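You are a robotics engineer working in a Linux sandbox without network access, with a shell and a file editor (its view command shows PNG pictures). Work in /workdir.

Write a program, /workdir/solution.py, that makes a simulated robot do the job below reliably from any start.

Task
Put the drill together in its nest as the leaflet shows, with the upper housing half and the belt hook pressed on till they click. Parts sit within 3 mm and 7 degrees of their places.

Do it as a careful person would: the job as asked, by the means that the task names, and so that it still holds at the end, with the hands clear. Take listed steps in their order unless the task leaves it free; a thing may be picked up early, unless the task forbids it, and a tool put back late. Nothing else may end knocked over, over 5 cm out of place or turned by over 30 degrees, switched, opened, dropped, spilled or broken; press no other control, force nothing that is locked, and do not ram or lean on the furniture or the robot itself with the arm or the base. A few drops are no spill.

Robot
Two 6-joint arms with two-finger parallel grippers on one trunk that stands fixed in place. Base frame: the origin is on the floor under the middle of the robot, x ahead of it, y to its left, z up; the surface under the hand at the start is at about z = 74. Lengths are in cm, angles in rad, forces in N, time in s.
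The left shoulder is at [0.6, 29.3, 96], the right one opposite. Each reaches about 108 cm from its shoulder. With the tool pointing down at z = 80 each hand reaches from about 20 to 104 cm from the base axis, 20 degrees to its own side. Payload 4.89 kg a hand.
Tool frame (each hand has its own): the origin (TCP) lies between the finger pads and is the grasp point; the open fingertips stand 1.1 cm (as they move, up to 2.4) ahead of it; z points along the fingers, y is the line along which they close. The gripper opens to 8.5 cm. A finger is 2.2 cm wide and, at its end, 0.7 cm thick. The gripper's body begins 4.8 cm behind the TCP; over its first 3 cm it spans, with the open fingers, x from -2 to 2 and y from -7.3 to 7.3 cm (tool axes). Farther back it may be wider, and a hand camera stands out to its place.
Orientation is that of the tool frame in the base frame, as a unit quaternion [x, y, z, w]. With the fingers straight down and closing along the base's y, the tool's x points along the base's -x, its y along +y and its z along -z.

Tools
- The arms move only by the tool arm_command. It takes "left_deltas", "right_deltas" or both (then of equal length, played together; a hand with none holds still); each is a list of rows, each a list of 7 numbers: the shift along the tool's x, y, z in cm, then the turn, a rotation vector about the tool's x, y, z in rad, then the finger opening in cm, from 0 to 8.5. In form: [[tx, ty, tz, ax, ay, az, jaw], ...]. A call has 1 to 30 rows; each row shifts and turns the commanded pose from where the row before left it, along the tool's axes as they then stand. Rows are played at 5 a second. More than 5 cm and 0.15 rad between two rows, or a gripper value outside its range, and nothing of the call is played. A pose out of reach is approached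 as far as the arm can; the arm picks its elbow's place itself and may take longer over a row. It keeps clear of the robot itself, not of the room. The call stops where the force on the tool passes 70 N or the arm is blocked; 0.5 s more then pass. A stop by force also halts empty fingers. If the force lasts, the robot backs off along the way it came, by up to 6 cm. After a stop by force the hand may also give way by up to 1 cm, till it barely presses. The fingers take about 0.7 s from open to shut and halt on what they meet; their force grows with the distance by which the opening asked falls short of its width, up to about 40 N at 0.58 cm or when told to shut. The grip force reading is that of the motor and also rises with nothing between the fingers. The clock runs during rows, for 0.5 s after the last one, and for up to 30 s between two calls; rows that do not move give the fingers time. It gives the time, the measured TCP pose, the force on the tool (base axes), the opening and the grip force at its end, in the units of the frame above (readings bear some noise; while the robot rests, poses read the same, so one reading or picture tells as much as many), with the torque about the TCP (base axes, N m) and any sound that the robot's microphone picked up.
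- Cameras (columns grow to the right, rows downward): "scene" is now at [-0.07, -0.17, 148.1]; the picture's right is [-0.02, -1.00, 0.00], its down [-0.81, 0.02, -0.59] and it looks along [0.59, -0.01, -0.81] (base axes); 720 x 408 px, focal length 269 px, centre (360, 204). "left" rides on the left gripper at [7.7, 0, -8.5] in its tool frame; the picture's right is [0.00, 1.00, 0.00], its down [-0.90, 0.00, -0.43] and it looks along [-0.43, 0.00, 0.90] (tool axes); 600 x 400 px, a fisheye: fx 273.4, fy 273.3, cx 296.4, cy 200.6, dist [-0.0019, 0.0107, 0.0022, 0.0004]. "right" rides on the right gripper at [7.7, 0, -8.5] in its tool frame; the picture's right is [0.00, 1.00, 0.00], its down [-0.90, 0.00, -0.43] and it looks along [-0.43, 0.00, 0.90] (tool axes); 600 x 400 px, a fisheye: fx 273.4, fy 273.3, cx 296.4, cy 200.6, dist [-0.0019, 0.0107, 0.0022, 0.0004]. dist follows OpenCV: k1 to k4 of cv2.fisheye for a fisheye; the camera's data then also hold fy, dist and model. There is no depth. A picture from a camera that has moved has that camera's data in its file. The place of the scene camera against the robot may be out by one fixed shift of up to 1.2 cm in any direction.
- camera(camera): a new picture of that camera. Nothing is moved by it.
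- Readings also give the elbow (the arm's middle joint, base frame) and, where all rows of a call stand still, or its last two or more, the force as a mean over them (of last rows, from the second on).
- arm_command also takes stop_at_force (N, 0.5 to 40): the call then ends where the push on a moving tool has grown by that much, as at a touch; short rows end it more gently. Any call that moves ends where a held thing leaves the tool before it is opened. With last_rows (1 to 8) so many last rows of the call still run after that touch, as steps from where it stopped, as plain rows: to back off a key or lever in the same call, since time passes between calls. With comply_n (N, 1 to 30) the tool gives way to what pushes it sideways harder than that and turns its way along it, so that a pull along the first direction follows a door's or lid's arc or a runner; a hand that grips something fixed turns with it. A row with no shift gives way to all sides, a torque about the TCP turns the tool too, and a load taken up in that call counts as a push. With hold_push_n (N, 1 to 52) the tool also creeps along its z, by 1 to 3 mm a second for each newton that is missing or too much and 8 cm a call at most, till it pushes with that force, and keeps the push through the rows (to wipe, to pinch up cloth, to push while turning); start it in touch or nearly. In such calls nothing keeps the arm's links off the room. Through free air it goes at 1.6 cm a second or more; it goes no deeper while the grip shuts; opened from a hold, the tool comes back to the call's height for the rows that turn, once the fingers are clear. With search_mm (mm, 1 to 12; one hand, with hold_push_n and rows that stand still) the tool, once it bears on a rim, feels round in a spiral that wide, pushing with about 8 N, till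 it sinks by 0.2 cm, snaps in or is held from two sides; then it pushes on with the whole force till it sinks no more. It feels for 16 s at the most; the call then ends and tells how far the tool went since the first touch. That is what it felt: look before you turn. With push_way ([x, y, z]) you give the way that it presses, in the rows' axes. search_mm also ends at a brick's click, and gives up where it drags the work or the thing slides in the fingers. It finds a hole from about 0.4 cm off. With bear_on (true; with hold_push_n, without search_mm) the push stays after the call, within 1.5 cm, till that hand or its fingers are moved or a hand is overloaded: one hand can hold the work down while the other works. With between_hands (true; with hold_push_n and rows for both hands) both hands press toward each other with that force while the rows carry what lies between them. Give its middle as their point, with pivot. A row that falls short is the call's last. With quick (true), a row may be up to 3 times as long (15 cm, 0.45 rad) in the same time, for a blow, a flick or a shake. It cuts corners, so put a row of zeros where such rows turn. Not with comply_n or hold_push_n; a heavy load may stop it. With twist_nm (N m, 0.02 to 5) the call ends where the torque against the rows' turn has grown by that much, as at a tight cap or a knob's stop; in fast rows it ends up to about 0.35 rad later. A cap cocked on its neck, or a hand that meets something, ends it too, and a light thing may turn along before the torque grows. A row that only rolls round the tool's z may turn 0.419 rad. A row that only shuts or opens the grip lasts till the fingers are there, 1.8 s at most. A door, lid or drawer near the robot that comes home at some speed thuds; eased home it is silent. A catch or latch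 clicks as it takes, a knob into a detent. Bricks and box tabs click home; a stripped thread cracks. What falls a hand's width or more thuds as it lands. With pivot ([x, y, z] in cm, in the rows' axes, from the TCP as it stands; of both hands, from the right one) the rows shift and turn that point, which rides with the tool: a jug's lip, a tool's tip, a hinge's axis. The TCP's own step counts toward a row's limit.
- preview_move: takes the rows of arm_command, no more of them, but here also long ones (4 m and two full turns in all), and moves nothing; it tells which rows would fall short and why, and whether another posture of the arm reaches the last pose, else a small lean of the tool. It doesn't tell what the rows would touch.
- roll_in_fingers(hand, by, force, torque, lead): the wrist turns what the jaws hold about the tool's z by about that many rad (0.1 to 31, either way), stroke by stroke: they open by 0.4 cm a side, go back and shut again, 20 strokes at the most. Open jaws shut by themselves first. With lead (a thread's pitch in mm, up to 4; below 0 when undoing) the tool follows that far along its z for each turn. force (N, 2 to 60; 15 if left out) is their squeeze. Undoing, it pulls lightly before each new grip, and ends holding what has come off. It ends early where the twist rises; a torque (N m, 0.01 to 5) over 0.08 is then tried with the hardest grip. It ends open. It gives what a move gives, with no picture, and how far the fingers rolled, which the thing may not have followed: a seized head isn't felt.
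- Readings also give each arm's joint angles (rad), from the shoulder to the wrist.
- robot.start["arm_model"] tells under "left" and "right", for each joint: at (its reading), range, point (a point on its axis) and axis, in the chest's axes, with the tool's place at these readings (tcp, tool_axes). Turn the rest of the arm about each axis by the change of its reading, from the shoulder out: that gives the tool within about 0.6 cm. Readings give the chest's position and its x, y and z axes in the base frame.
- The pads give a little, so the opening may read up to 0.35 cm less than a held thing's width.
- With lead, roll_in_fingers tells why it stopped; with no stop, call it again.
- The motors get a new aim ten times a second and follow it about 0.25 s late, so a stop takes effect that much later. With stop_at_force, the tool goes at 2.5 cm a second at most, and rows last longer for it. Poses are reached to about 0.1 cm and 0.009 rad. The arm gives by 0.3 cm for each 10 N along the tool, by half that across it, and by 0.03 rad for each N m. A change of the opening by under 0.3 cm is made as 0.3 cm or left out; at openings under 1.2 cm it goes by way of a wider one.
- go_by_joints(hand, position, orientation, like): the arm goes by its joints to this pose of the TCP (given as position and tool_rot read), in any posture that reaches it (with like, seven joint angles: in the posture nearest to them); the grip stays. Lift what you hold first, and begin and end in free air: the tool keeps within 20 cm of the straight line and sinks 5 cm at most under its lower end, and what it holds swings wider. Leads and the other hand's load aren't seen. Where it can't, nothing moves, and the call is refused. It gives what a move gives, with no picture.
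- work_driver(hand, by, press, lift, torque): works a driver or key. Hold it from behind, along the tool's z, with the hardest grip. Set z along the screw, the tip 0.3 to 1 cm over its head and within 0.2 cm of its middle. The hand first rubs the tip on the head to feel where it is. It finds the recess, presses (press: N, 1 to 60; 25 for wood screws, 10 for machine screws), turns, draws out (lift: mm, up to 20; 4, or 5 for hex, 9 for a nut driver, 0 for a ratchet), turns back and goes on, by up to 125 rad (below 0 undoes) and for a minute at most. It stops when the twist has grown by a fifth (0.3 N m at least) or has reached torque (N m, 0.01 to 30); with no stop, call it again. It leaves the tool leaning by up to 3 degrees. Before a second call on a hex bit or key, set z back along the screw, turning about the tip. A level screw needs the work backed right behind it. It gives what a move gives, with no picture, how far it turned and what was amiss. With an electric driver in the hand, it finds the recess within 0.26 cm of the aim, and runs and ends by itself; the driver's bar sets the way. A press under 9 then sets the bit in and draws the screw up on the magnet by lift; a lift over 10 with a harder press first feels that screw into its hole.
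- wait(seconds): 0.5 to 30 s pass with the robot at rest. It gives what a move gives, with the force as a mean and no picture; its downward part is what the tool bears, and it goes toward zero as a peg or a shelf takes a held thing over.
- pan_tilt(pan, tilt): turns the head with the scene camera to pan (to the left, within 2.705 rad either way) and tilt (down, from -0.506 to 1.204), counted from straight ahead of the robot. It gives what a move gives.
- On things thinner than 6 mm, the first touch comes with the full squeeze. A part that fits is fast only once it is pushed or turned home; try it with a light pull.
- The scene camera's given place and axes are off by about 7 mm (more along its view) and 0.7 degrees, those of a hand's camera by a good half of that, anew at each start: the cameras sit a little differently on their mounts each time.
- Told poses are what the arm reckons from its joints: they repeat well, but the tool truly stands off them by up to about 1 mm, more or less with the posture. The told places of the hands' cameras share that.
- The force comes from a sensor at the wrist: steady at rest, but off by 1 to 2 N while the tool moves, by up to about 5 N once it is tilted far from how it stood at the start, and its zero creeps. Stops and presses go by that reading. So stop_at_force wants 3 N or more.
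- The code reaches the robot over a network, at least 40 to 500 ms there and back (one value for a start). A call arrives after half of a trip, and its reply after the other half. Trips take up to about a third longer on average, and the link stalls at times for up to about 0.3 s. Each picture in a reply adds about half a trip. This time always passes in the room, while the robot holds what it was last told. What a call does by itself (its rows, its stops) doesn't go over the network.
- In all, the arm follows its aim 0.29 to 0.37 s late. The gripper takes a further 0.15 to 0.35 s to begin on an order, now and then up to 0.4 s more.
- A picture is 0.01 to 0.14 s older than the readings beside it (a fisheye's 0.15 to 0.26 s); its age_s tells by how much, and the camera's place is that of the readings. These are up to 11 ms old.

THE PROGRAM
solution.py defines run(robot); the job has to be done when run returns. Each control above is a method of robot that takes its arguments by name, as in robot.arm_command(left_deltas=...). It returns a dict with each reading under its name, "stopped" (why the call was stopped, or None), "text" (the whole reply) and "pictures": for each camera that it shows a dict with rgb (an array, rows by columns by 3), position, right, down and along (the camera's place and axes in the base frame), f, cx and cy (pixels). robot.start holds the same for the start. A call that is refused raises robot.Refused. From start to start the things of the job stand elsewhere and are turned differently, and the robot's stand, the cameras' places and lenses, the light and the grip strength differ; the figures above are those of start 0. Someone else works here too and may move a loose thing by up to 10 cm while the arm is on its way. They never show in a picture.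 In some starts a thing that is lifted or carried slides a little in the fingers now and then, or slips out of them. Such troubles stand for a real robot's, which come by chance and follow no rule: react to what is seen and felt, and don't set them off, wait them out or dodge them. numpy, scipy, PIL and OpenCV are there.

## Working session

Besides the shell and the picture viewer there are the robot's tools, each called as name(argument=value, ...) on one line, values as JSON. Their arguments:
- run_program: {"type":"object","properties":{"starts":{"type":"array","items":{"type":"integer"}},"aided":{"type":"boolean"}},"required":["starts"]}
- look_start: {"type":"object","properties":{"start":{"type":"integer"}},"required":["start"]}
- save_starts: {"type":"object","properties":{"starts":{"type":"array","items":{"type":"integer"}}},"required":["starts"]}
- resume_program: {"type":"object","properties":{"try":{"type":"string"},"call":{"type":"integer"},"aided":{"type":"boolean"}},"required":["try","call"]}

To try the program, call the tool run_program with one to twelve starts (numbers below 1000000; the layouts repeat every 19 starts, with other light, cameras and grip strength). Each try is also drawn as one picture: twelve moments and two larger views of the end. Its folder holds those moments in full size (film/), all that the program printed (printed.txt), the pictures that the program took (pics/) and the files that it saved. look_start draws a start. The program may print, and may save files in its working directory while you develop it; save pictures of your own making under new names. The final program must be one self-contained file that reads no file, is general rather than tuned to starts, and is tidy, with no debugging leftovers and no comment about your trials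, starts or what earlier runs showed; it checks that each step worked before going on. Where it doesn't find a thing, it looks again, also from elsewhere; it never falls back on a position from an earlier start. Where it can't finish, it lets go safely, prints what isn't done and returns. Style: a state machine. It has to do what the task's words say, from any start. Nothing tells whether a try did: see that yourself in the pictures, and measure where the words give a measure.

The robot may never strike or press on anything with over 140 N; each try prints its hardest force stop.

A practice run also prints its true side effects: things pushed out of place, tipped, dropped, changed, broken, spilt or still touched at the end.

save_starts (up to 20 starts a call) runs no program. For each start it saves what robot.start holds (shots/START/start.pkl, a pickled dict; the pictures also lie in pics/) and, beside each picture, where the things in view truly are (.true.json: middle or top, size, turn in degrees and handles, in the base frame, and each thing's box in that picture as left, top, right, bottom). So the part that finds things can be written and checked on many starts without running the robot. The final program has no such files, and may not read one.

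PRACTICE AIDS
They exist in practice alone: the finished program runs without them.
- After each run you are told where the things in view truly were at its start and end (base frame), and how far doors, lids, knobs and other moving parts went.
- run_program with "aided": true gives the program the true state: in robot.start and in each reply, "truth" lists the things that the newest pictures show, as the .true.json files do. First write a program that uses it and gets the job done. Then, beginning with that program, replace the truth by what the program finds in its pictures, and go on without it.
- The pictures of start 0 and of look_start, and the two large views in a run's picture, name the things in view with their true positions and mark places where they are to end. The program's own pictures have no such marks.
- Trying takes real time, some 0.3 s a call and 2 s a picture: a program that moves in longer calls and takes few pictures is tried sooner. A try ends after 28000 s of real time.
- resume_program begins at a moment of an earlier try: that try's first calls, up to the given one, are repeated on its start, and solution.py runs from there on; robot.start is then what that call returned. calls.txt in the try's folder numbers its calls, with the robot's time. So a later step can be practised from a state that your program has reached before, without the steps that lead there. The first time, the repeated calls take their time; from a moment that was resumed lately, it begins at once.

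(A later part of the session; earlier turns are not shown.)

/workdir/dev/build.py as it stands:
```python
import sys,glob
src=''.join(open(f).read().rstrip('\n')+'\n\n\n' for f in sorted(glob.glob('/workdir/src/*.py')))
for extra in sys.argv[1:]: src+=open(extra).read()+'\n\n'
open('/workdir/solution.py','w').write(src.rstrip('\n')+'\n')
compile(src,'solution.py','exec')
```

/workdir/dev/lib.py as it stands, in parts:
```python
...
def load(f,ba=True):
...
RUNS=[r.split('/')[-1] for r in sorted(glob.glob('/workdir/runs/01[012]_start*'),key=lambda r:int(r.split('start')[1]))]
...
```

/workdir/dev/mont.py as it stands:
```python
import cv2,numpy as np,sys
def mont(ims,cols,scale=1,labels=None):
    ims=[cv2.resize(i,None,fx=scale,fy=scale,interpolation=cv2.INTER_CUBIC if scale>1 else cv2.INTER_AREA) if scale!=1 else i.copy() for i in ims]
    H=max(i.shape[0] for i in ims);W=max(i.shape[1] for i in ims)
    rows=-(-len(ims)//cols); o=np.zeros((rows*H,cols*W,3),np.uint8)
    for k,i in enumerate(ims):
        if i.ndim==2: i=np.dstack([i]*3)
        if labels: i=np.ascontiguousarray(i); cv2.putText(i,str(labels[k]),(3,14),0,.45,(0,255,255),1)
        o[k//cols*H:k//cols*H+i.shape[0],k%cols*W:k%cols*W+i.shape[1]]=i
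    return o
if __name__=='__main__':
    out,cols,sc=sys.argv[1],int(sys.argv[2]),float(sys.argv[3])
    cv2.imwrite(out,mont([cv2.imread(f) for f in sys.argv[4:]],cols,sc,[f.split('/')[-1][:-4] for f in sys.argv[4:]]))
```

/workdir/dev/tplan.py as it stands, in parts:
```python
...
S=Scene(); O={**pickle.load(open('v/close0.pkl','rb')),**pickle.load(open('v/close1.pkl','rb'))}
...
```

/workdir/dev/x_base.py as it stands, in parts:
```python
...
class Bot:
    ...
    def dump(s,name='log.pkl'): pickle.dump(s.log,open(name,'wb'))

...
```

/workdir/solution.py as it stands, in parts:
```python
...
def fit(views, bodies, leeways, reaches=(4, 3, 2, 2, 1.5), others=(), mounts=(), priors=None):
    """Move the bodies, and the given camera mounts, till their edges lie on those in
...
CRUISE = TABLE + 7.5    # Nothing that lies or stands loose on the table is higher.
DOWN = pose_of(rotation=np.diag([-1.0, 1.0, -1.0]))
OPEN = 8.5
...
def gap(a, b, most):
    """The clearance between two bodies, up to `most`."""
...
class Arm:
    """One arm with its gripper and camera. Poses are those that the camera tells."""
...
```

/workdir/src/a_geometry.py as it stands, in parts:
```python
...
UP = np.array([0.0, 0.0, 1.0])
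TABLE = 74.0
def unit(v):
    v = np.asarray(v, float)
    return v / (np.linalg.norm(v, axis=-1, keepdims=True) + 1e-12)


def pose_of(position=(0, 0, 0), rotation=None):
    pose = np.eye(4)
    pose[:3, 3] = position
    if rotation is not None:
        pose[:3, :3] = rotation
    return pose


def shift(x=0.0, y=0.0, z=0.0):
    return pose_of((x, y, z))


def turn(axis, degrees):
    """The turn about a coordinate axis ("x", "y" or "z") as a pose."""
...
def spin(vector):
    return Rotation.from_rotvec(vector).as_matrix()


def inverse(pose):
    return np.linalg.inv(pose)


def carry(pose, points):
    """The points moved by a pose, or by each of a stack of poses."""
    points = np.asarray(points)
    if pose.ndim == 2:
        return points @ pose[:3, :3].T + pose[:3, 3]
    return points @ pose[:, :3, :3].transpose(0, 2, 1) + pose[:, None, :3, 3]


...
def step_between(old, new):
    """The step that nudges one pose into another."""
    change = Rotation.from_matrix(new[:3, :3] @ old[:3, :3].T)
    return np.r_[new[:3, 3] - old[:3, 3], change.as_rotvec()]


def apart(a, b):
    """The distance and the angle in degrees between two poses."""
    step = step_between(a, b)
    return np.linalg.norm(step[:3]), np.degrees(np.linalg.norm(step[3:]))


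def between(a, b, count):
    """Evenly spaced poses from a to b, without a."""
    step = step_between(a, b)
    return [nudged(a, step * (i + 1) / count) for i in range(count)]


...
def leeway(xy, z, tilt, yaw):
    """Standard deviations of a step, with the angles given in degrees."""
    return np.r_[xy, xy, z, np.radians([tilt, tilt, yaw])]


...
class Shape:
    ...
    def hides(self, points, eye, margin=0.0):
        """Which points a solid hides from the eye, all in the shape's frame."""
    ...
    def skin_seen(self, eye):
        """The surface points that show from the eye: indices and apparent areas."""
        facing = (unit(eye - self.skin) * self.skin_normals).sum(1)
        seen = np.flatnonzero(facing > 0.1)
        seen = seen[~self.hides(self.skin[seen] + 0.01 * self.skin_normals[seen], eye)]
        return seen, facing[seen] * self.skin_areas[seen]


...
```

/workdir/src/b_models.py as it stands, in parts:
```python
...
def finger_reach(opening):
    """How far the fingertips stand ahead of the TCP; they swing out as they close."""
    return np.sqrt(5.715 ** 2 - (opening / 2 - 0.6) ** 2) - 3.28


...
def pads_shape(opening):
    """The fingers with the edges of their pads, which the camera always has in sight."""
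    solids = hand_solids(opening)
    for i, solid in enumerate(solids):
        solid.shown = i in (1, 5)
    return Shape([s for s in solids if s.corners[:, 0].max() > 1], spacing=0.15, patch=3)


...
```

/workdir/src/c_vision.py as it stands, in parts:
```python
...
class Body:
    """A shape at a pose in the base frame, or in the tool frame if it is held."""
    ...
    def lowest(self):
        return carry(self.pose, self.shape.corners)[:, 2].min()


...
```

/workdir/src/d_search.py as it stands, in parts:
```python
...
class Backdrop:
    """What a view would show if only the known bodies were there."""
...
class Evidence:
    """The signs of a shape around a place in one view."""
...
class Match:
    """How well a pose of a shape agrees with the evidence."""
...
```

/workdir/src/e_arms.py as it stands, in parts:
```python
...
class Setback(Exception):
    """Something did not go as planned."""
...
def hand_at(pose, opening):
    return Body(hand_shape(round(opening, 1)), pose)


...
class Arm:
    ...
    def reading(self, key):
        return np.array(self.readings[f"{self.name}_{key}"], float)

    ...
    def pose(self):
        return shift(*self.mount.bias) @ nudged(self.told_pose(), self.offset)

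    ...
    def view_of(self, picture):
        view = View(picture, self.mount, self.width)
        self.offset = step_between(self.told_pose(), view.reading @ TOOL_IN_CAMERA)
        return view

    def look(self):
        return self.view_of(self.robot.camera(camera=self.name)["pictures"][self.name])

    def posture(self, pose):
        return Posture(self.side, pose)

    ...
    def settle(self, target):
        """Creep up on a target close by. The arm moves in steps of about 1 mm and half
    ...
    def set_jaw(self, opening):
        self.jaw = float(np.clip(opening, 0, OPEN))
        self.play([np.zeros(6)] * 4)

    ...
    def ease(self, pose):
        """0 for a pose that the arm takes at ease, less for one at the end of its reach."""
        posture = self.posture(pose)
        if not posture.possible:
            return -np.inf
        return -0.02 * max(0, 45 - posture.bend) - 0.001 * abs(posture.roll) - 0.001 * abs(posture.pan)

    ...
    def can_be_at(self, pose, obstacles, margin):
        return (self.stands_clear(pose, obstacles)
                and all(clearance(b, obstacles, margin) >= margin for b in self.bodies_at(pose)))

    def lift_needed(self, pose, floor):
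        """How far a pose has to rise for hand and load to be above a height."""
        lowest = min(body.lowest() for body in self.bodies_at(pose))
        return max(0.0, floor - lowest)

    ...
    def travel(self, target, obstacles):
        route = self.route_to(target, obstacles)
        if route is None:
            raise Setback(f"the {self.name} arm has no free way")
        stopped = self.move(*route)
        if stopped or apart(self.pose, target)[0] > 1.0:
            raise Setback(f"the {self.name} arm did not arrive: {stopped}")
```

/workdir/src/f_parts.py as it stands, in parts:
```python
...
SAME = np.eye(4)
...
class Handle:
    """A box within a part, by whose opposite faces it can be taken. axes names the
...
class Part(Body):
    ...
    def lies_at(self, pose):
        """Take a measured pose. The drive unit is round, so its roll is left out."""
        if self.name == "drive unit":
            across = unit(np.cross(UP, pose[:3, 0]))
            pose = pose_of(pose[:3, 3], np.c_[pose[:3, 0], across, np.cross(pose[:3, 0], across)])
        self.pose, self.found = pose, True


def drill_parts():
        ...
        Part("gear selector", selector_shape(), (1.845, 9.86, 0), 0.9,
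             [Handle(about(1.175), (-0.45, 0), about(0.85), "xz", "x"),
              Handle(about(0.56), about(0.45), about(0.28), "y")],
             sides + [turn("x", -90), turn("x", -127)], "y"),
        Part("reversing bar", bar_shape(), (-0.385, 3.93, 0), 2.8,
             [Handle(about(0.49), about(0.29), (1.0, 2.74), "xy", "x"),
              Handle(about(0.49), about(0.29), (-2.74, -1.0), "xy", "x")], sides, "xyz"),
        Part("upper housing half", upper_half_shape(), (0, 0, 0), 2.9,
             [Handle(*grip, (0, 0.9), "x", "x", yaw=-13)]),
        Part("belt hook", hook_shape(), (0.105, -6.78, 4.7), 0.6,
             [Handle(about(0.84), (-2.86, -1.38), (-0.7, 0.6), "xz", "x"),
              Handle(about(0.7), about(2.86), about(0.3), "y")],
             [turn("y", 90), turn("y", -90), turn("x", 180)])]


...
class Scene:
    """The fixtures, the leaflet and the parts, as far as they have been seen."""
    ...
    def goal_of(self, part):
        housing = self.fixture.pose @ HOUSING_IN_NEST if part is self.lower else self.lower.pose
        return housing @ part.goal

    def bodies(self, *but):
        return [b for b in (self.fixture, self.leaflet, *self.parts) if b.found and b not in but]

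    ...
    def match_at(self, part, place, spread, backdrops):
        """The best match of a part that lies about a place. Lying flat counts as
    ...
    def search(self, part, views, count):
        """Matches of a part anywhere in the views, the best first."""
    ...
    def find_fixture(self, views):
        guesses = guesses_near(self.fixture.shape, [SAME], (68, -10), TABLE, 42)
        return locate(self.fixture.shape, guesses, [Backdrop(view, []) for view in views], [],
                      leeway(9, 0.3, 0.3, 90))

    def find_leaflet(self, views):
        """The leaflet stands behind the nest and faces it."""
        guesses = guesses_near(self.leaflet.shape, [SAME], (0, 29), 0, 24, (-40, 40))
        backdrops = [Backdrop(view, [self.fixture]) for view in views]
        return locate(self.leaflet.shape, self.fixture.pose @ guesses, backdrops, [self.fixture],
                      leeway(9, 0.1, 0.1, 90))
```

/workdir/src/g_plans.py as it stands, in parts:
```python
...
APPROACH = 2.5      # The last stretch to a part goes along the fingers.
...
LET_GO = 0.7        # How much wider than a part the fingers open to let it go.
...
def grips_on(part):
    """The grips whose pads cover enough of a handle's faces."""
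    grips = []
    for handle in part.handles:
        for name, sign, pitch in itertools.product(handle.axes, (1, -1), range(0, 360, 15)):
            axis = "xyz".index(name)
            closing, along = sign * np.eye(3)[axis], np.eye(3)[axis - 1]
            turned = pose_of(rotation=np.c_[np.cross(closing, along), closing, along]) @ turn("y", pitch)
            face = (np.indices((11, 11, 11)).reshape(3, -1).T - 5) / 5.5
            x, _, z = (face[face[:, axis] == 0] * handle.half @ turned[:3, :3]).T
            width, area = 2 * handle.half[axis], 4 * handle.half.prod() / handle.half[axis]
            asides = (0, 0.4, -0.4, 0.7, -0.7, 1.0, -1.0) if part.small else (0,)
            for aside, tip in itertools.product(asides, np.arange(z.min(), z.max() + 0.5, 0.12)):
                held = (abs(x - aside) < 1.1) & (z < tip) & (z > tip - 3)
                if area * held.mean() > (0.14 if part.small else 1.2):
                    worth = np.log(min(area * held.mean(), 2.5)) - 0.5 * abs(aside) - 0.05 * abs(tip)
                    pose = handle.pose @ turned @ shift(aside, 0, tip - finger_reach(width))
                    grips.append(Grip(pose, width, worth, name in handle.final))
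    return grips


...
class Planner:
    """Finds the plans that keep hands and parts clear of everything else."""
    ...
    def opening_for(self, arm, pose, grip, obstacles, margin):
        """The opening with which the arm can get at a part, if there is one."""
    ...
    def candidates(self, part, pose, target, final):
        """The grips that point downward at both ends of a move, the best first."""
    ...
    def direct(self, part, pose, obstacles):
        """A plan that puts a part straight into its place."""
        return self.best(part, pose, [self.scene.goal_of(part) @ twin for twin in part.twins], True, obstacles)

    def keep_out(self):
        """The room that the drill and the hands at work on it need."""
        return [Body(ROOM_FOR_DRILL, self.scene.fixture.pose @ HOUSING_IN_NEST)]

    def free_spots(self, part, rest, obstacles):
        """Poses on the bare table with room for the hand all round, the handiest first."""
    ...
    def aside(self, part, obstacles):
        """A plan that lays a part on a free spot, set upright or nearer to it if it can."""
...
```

```bash
cd /workdir; cat > dev/t4.py <<'E'
import sys; sys.argv=['',sys.argv[1]]
exec(open('/workdir/dev/tplan.py').read().split('for r in [RUNS')[0])
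r=RUNS[int(sys.argv[1])]; V=load(r); T=V[-1].truth; S.fixture.found=S.leaflet.found=True; S.fixture.pose=V[0].F.copy(); S.fixture.pose[2,3]=74
t=T['leaflet']; S.leaflet.pose=shift(*t['centre'][:2],74)@turn('z',t['yaw'])
for p in S.parts:
    p.lies_at(O[r,p.name][0] if p in(S.upper,S.hook) else S.goal_of(p))
p=S.upper; print(p.position,p.lowest()); obs=S.bodies(p); tg=S.goal_of(p)
for w,g in P.candidates(p,p.pose,tg,True)[:8]:
    a=A[0]; print(round(w,2),g.tips[:,2].min().round(2),a.ease(p.pose@g.pose),a.ease(tg@g.pose),P.opening_for(a,p.pose,g,obs,.15),[(o.name,round(gap(hand_at(tg@g.pose,g.width+.7),o,.3),2)) for o in obs if gap(hand_at(tg@g.pose,g.width+.7),o,.3)<.3])
print([len(x) for x in itertools.islice(P.free_spots(p,SAME,obs),12)])
E
python dev/t4.py 2
```

```text
[65.084 54.115 73.938] 73.9127870400359
0.26 0.14 -0.19020548795682649 -0.024134827134728233 None [('lower housing half', np.float64(0.29))]
0.26 0.14 -0.03761281352589411 -inf None [('lower housing half', np.float64(0.29))]
[2, 2, 2, 2, 1, 2, 1, 2, 1, 2, 1, 2]
```

```bash
cd /workdir; python - <<'E'
s=open('src/f_parts.py').read()
s=s.replace('''        self.pose, self.found = pose, True
''','''        self.pose, self.found = pose, True
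        self.pose = shift(z=max(0.0, TABLE - self.lowest())) @ pose
''').replace('Handle(*grip, (0, 0.9)','Handle(*grip, (0, 1.1)')
s+='''
    def match_of(self, part, pose, views):
        """How well the views agree with a part at a pose."""
        evidence = [Evidence(Backdrop(view, self.bodies(part)), part.shape, carry(pose, part.shape.middle),
                             part.shape.radius + 1) for view in views]
        return Match(pose, evidence)
'''
open('src/f_parts.py','w').write(s)
s=open('src/g_plans.py').read().replace("(0.14 if part.small else 1.2)","(0.14 if part.small else 0.9)")
open('src/g_plans.py','w').write(s)
E
cat > src/h_work.py <<'E'
# ----------------------------------------------------------------------------
# What the robot can do: look, take, put down and press.
# ----------------------------------------------------------------------------

# Where the hands look from, in the frame of the nest: x, y and the turn of the tool.
SURVEY = {"right": [(14, 7, 60), (38, 7, 10), (36, -15, -20), (10, -15, 0)],
          "left": [(-10, -15, 0), (-34, -15, 20), (-36, 7, -10), (-10, 5, -60)]}


def pointing_down(place, height, yaw):
    return shift(place[0], place[1], height) @ turn("z", yaw) @ DOWN


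class Worker:
    """The two arms, and the scene that they see and change."""

    def __init__(self, robot):
        readings = dict(robot.start)
        self.robot, self.scene = robot, Scene()
        self.arms = [Arm(robot, name, readings) for name in ("left", "right")]
        self.planner = Planner(self.scene, self.arms)
        self.first_views = [arm.view_of(robot.start["pictures"][arm.name]) for arm in self.arms]

    # Moving about

    def park(self, arm):
        place = pointing_down((35, 58 * arm.side), 103, 0)
        if apart(arm.pose, place)[0] > 2:
            arm.travel(place, self.scene.bodies())

    def use(self, arm):
        """Make room for one arm."""
        for other in self.arms:
            if other is not arm:
                self.park(other)

    def within_reach(self, arm, pose, obstacles):
        """The pose, drawn back towards the arm as far as it has to be."""
        back = -turn("z", arm.posture(pose).pan)[:3, 0]
        for distance in (0, 3, 6, 9, 13, 18):
            nearer = shift(*back * distance) @ pose
            if arm.can_be_at(nearer, obstacles, 1.2):
                return nearer
        return None

    def look_from(self, arm, pose):
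        self.use(arm)
        arm.travel(pose, self.scene.bodies())
        return arm.look()

    # Looking

    def survey(self, arm, height=20.0, yaw=0.0):
        """Pictures of this arm's side of the bench."""
        self.use(arm)
        poses = [pointing_down(carry(self.scene.fixture.pose, (x, y, 0)), TABLE + height, angle + yaw)
                 for x, y, angle in SURVEY[arm.name]]
        poses = [self.within_reach(arm, pose, self.scene.bodies()) for pose in poses]
        return [self.look_from(arm, pose) for pose in poses if pose is not None]

    def calibrate(self, arm, views):
        """Find how a camera sits from the fixtures and the fingers; gives the fixtures' pose."""
        fixture = Body(self.scene.fixture.shape, self.scene.fixture.pose)
        fixture.pose[2, 3] = TABLE
        fit(views, [fixture], [leeway(1.5, 0.02, 0.05, 1.5)], (12, 12, 10, 8, 6, 4, 3, 2, 2), mounts=[arm.mount])
        fingers = Body(pads_shape(views[-1].opening), SAME, held=True, name="fingers")
        fit(views, [fixture, fingers], [leeway(0.5, 0.15, 0.1, 0.5), leeway(0.03, 0.02, 0.02, 0.02)],
            (5, 4, 3, 2, 2, 1.5, 1.5), mounts=[arm.mount])
        return fixture.pose

    def viewpoints(self, arm, part, pose):
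        """Two poses of the tool from which a part shows well, and from different sides."""
        body, obstacles = Body(part.shape, pose), self.scene.bodies(part)
        top = carry(pose, part.shape.corners)[:, 2].max()
        height = max(CRUISE + 1.3, top + (5 if part.small else 9))
        points = carry(pose, part.shape.skin[part.shape.skin_seen(carry(inverse(pose), body.middle + 30 * UP))[0][::3]])
        options = []
        for yaw in range(-180, 180, 30):
            tool = self.within_reach(arm, pointing_down(body.middle, height, yaw), obstacles + [body])
            if tool is not None:
                eye = (tool @ inverse(TOOL_IN_CAMERA))[:3, 3]
                shown = np.ones(len(points), bool)
                for other in obstacles:
                    back = inverse(other.pose)
                    shown &= ~other.shape.hides(carry(back, points), carry(back, eye))
                options.append((shown.mean() + 2 * arm.ease(tool) - 0.03 * np.linalg.norm(eye - body.middle),
                                unit(eye - body.middle), tool))
        if len(options) < 2:
            return None
        pair = max(itertools.combinations(options, 2),
                   key=lambda p: p[0][0] + p[1][0] + 1.5 * min(np.linalg.norm(p[0][1] - p[1][1]), 0.75))
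        return sorted((option[2] for option in pair), key=lambda tool: apart(tool, arm.pose)[1])

    def inspect(self, arm, part, pose):
        """Two close pictures of a part that is thought to be at a pose."""
        self.use(arm)
        if arm.jaw < OPEN:
            arm.set_jaw(OPEN)
        tools = self.viewpoints(arm, part, pose)
        if tools is None:
            raise Setback(f"the {arm.name} hand cannot get a look at the {part.name}")
        return [self.look_from(arm, tool) for tool in tools]

    # Taking and putting

    def grasp(self, plan):
        """Go down to a part, close the fingers on it and lift it."""
        arm, part, grip = plan.arm, plan.part, plan.grip
        tool = part.pose @ grip.pose
        before = tool @ shift(z=-APPROACH)
        arm.set_jaw(plan.opening)
        if arm.move(before, stride=2.0):
            raise Setback(f"the hand met something above the {part.name}")
        arm.settle(before)
        stopped = arm.move(tool @ inverse(before) @ arm.pose, stride=0.45, stop_at_force=7)
        print("  down", stopped, (inverse(tool) @ arm.pose)[:3, 3].round(2), round(apart(tool, arm.pose)[1], 1))
        held = inverse(arm.pose) @ part.pose
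        arm.set_jaw(grip.width - 0.9)
        print("  width", arm.width, grip.width, arm.reading("grasp_force"), arm.force)
        if not -0.5 < arm.width - grip.width < 0.25:
            raise Setback(f"the fingers did not close on the {part.name}")
        arm.load = Body(part.shape, between_pads(held, grip), held=True, name=part.name)
        part.found = False
        arm.move(shift(z=3) @ arm.pose, stride=1.0, rest=0)
        arm.move(shift(z=arm.lift_needed(arm.pose, CRUISE)) @ arm.pose, stride=2.5)


def between_pads(held, grip):
    """A part's pose in the tool once the pads have centred it and turned it square."""
    pinched = grip.pose @ shift(z=finger_reach(grip.width) - 0.4)
    miss = held @ pinched
    square = spin(np.cross(miss[:3, 1], (0, 1, 0))) @ miss[:3, :3]
    return pose_of(miss[:3, 3] * (1, 0, 1), square) @ inverse(pinched)
E
cat > dev/x1.py <<'E'
import pickle, os
np.set_printoptions(precision=2,suppress=True,linewidth=150)
class Spy:
    def __init__(s,r): s.r=r; s.start=r.start; s.Refused=r.Refused; s.T={}; s.n=0; s.last=None
    def __getattr__(s,k):
        def f(**a):
            rep=getattr(s.r,k)(**a); s.n+=1; s.last=rep
            for t in rep.get('truth') or []: s.T[t['name']]=t
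            return rep
        return f
def state(w):
    return dict(m=[(a.mount.pose,a.mount.bias,a.offset,a.jaw,a.load and (a.load.name,a.load.pose)) for a in w.arms],b=[(b.pose,b.found,b.seated) for b in [w.scene.fixture,w.scene.leaflet]+w.scene.parts])
def save(w,tag):
    pickle.dump(state(w),open(f'state_{tag}.pkl','wb')); print('== saved',tag,'call',w.robot.n)
def restore(w,f):
    d=pickle.load(open(f,'rb'))
    for a,(p,b,o,j,l) in zip(w.arms,d['m']):
        a.mount.pose,a.mount.bias,a.offset,a.jaw=p,b,o,j
        if l: a.load=Body(next(q for q in w.scene.parts if q.name==l[0]).shape,l[1],True,l[0])
    for b,(p,f,s) in zip([w.scene.fixture,w.scene.leaflet]+w.scene.parts,d['b']): b.pose,b.found,b.seated=p,f,s
def rel(a,b):
    s=step_between(np.eye(4),inverse(a)@b); return f'{s[:3]} {np.degrees(s[3:]).round(1)}'
def truth(w,p,pose):
    t=w.robot.T.get(p.name)
    return f"est-true {carry(pose,p.shape.middle)-t['centre']} true {t['centre']} yaw {t['yaw']} tilt {t['tilt']}" if t else ''
def setup(w):
    S=w.scene; vs=w.first_views
    S.fixture.lies_at(S.find_fixture(vs).pose); S.leaflet.lies_at(S.find_leaflet(vs).pose)
    views=[]; poses=[]
    for a,v in zip(w.arms[::-1],vs[::-1]):
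        u=[v]+w.survey(a); poses.append(w.calibrate(a,u)); views+=u
    F=between(*poses,2)[0]; F[2,3]=TABLE
    for a,p in zip(w.arms[::-1],poses): a.mount.bias=F[:3,3]-p[:3,3]; print(a.name,a.mount.pose[:3,3],a.mount.bias,apart(F,p)[1])
    S.fixture.pose=F; S.leaflet.lies_at(S.find_leaflet(views).pose)
    for i in (0,8,1,4,6,2,7,9,3,5):
        p=S.parts[i]; m=S.search(p,views,8 if p.small else 2)[0]; p.lies_at(m.pose)
LOG=[]
def keep(tag,vs,**k):
    LOG.append(dict(tag=tag,views=[dict(rgb=v.rgb,reading=v.reading,mount=v.mount.pose,bias=v.mount.bias,opening=v.opening,focal=v.focal,centre=v.centre,distortion=v.distortion) for v in vs],**k)); pickle.dump(LOG,open('log.pkl','wb'))
def move(w,p,final):
    S,P=w.scene,w.planner
    mk=lambda: (final and P.direct(p,p.pose,S.bodies(p))) or P.aside(p,S.bodies(p))
    plan=mk(); vs=w.inspect(plan.arm,p,p.pose)
    m=S.match_at(p,p.middle,.6,[Backdrop(v,S.bodies(p)) for v in vs]); p.lies_at(m.pose); print(p.name,round(m.quality,2),truth(w,p,p.pose))
    plan=mk(); a=plan.arm; w.use(a); before=p.pose@plan.grip.pose@shift(z=-APPROACH)
    vs.append(w.look_from(a,shift(z=a.lift_needed(before,CRUISE))@before)); old=p.pose.copy()
    fit(vs,[p],[leeway(.1,.03,.5,2)],(3,2,1.5),S.bodies(p)); print('  relook',rel(old,p.pose),a.name,'final',plan.final)
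    w.grasp(plan)
    tt=lambda: plan.target@inverse(a.load.pose); tr=p.travel if plan.final else 0
    hover=shift(z=tr+2.0)@tt(); vs=[]
    if plan.final:
        for yaw in (50,-50,0):
            q=shift(*hover[:3,3]+[0,0,3])@turn('z',yaw)@pose_of(rotation=hover[:3,:3])
            if a.can_be_at(q,S.bodies(),1) and abs(a.posture(q).roll-a.posture(hover).roll)<90: vs.append(w.look_from(a,q)); break
    vs.append(w.look_from(a,hover)); old=a.load.pose.copy(); base=S.fixture if p is S.lower else S.lower; ob=base.pose.copy()
    keep(p.name,vs,state=state(w),truth=dict(w.robot.T))
    fit(vs,[a.load],[np.r_[.1,.02,.1,np.radians([.5,4,.5])]],(6,4,3,2,2,1.5),S.bodies())
    print('  in hand',(a.load.pose-old)[:3,3],np.degrees(step_between(old,a.load.pose)[3:]),truth(w,p,a.pose@a.load.pose),a.width)
    if plan.final:
        fit(vs,[base],[leeway(.2,.1,.5,.7)],(4,3,2,1.5,1.5),S.bodies(base)+[a.load]); print('  base',rel(ob,base.pose)); plan.target=base.pose@inverse(ob)@plan.target
    entry=shift(z=tr+.3)@tt(); a.move(entry,stride=1.5); a.settle(entry); print('  entry',rel(entry,a.pose)); save(w,p.name.split()[-2]+'_entry')
    f0=a.force; st=a.move(shift(z=-tr-.6)@a.pose,stride=.2,stop_at_force=6)
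    print('  put',st,rel(plan.target,a.pose@a.load.pose),'F',a.force-f0,w.robot.last.get('sound'),[l for l in w.robot.last['text'].split('\n') if 'lick' in l or 'ound' in l or 'hud' in l])
    p.lies_at(a.pose@a.load.pose); a.load=None; a.set_jaw(plan.grip.width+LET_GO)
    a.move(shift(z=3)@a.pose,stride=1,rest=0); a.move(shift(z=3)@a.pose)
    if plan.final:
        vs=w.inspect(a,p,p.pose); keep(p.name+' done',vs,state=state(w),truth=dict(w.robot.T))
        if p is not S.lower: fit(vs,[S.lower],[leeway(.1,.05,.3,.5)],(3,2,1.5),S.bodies(S.lower))
        fit(vs,[p],[leeway(.3,.3,4,4)],(6,4,3,2,2,1.5),S.bodies(p)); m=S.match_of(p,p.pose,vs); p.lies_at(p.pose)
        print('  seated',rel(S.goal_of(p),min((p.pose@t for t in p.twins),key=lambda q:apart(q,S.goal_of(p))[1])),round(m.quality,2),truth(w,p,p.pose)); p.seated=True; save(w,p.name.split()[-2])
    return plan.final
E
cat > dev/x2.py <<'E'
def run(robot):
    w=Worker(Spy(robot)); S=w.scene; setup(w); save(w,'survey')
    for p in S.parts[1:]:
        if gap(p,w.planner.keep_out()[0],1.5)<1.5: move(w,p,False)
    for p in S.parts[:4]:
        for k in range(3):
            if move(w,p,True): break
E
python dev/build.py dev/x1.py dev/x2.py
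```

```text
(no output)
```

run_program(starts=[0], aided=true)

```text
start 0: the program crashed; ended at 152 s after 57 calls; force stops 0; side effects: none; picture: runs/013_start0/film.png
truly, at the start (base frame, cm): lower housing half middle [59.4, 13.0, 76.3], turned -90.0 degrees; drive unit middle [49.8, -16.3, 77.2], turned -21.0 degrees; speed trigger middle [62.7, -53.9, 74.9], turned -33.0 degrees; motor controller middle [43.0, -45.5, 74.9], turned 87.0 degrees; terminal block middle [45.0, -37.9, 75.4], turned -113.0 degrees; lamp module middle [65.2, -15.5, 75.7], turned 62.0 degrees; gear selector middle [62.1, -34.9, 74.9], turned -101.0 degrees; reversing bar middle [51.5, -48.5, 77.4], turned -90.0 degrees; upper housing half middle [57.6, 33.5, 76.3], turned -169.0 degrees; belt hook middle [43.9, 22.6, 74.7], turned -178.0 degrees
truly, at the end (base frame, cm): lower housing half middle [50.8, 13.1, 75.9], turned -89.0 degrees; drive unit middle [49.8, -16.3, 77.2], turned -21.0 degrees; speed trigger middle [62.7, -53.9, 74.9], turned -33.0 degrees; motor controller middle [43.0, -45.5, 74.9], turned 87.0 degrees; terminal block middle [45.0, -37.9, 75.4], turned -113.0 degrees; lamp module middle [42.4, -1.1, 74.9], turned 0.0 degrees; gear selector middle [62.1, -34.9, 74.9], turned -101.0 degrees; reversing bar middle [51.5, -48.5, 77.4], turned -90.0 degrees; upper housing half middle [57.6, 33.5, 76.3], turned -169.0 degrees; belt hook middle [43.9, 22.6, 74.7], turned -178.0 degrees; leaflet middle [89.7, -16.1, 87.3], turned -94.0 degrees
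right [ 0.16 -0.23 -0.01] [ 0.01 -0.09 -0.11] 0.058792110914833426
left [ 0.59 -0.09  0.5 ] [-0.01  0.09  0.13] 0.05879211091483336
== saved survey call 18
lamp module 0.67 est-true [ 0.11  0.05 -0.07] true [65.2, -15.5, 75.7] yaw 62.0 tilt 0
  relook [ 0.01 -0.01 -0.  ] [ 0.1  0.  -0.6] right final False
  down None [-0.01  0.05  0.05] 0.4
  width 1.39 1.35 34.2 [ 0.4 -0.1  0.7]
  in hand [0.09 0.01 0.06] [-0.01 -1.34  0.03] est-true [ 0.08  0.04 -0.09] true [42.5, -1.0, 76.8] yaw 0.0 tilt 1 1.39
  entry [ 0.05 -0.05 -0.04] [ 0.   0.  -0.2]
== saved lamp_entry call 41
  put stopped in row 4 (right hand): the force on the tool changed by as much as was asked; the commanded pose now lies on the row's line, as far along as the tool got [ 0.08  0.05 -0.05] [ 0.  -0.   0.2] F [-0.3 -0.4  1. ] None []
lower housing half 0.91 est-true [0.01 0.03 0.03] true [59.4, 13.0, 76.3] yaw -90.0 tilt 0
  relook [0. 0. 0.] [-0.  0. -0.] left final True
  down None [-0.03 -0.05  0.05] 0.4
  width 3.13 4.06 0.0 [ 0.2 -0.5  0.4]
Traceback (most recent call last):
  File "solution.py", line 1752, in run
    if move(w,p,True): break
       ~~~~^^^^^^^^^^
  File "solution.py", line 1720, in move
    w.grasp(plan)
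    ~~~~~~~^^^^^^
  File "solution.py", line 1658, in grasp
    raise Setback(f"the fingers did not close on the {part.name}")
<run_path>.Setback: the fingers did not close on the lower housing half
```

View /workdir/runs/013_start0/film.png

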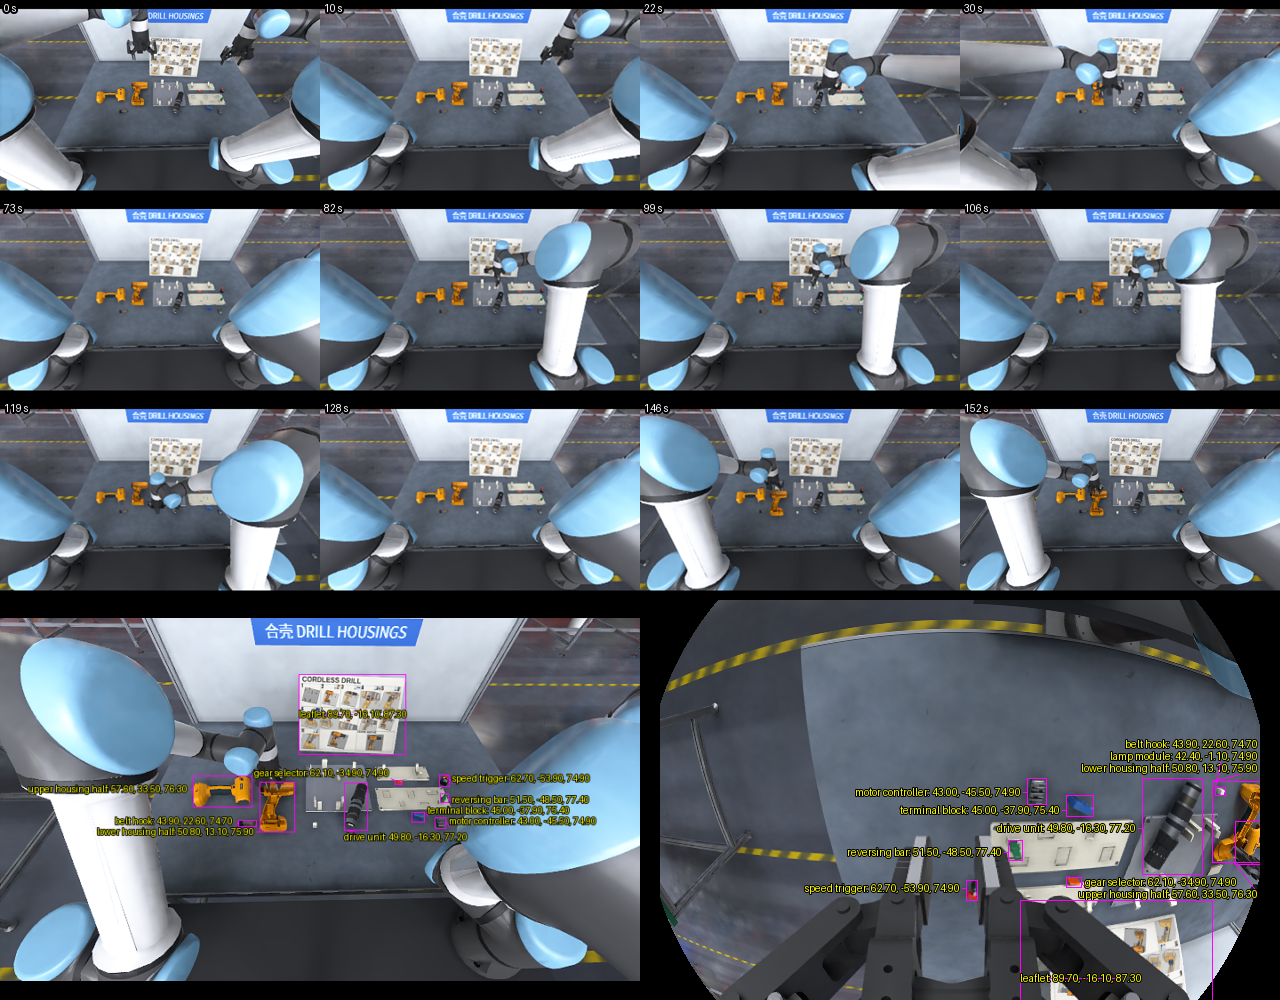

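```bash
cd /workdir; tail -14 runs/013_start0/calls.txt | cut -c1-200; ls runs/013_start0/pics | tail -4; ls runs/013_start0
```

```text
44 122.5 s arm_command
45 123.8 s arm_command
46 128.2 s arm_command
47 132.2 s arm_command
48 132.3 s camera
49 137.6 s arm_command
50 137.7 s camera
51 143.4 s arm_command
52 143.5 s camera
53 145.6 s arm_command
54 146.9 s arm_command
55 148.0 s arm_command
56 150.2 s arm_command
57 152.3 s arm_command
064_left.json
064_left.png
066_left.json
066_left.png
calls.txt
film
film.png
log.pkl
pics
printed.txt
solution.py
state_lamp_entry.pkl
state_survey.pkl
```

```bash
cd /workdir; ls runs/013_start0/film; python dev/mont.py v/a.png 2 1 runs/013_start0/pics/064_left.png runs/013_start0/pics/066_left.png
```

```text
00_0s.png
01_10s.png
02_22s.png
03_30s.png
04_73s.png
05_82s.png
06_99s.png
07_106s.png
08_119s.png
09_128s.png
10_146s.png
11_152s.png
```

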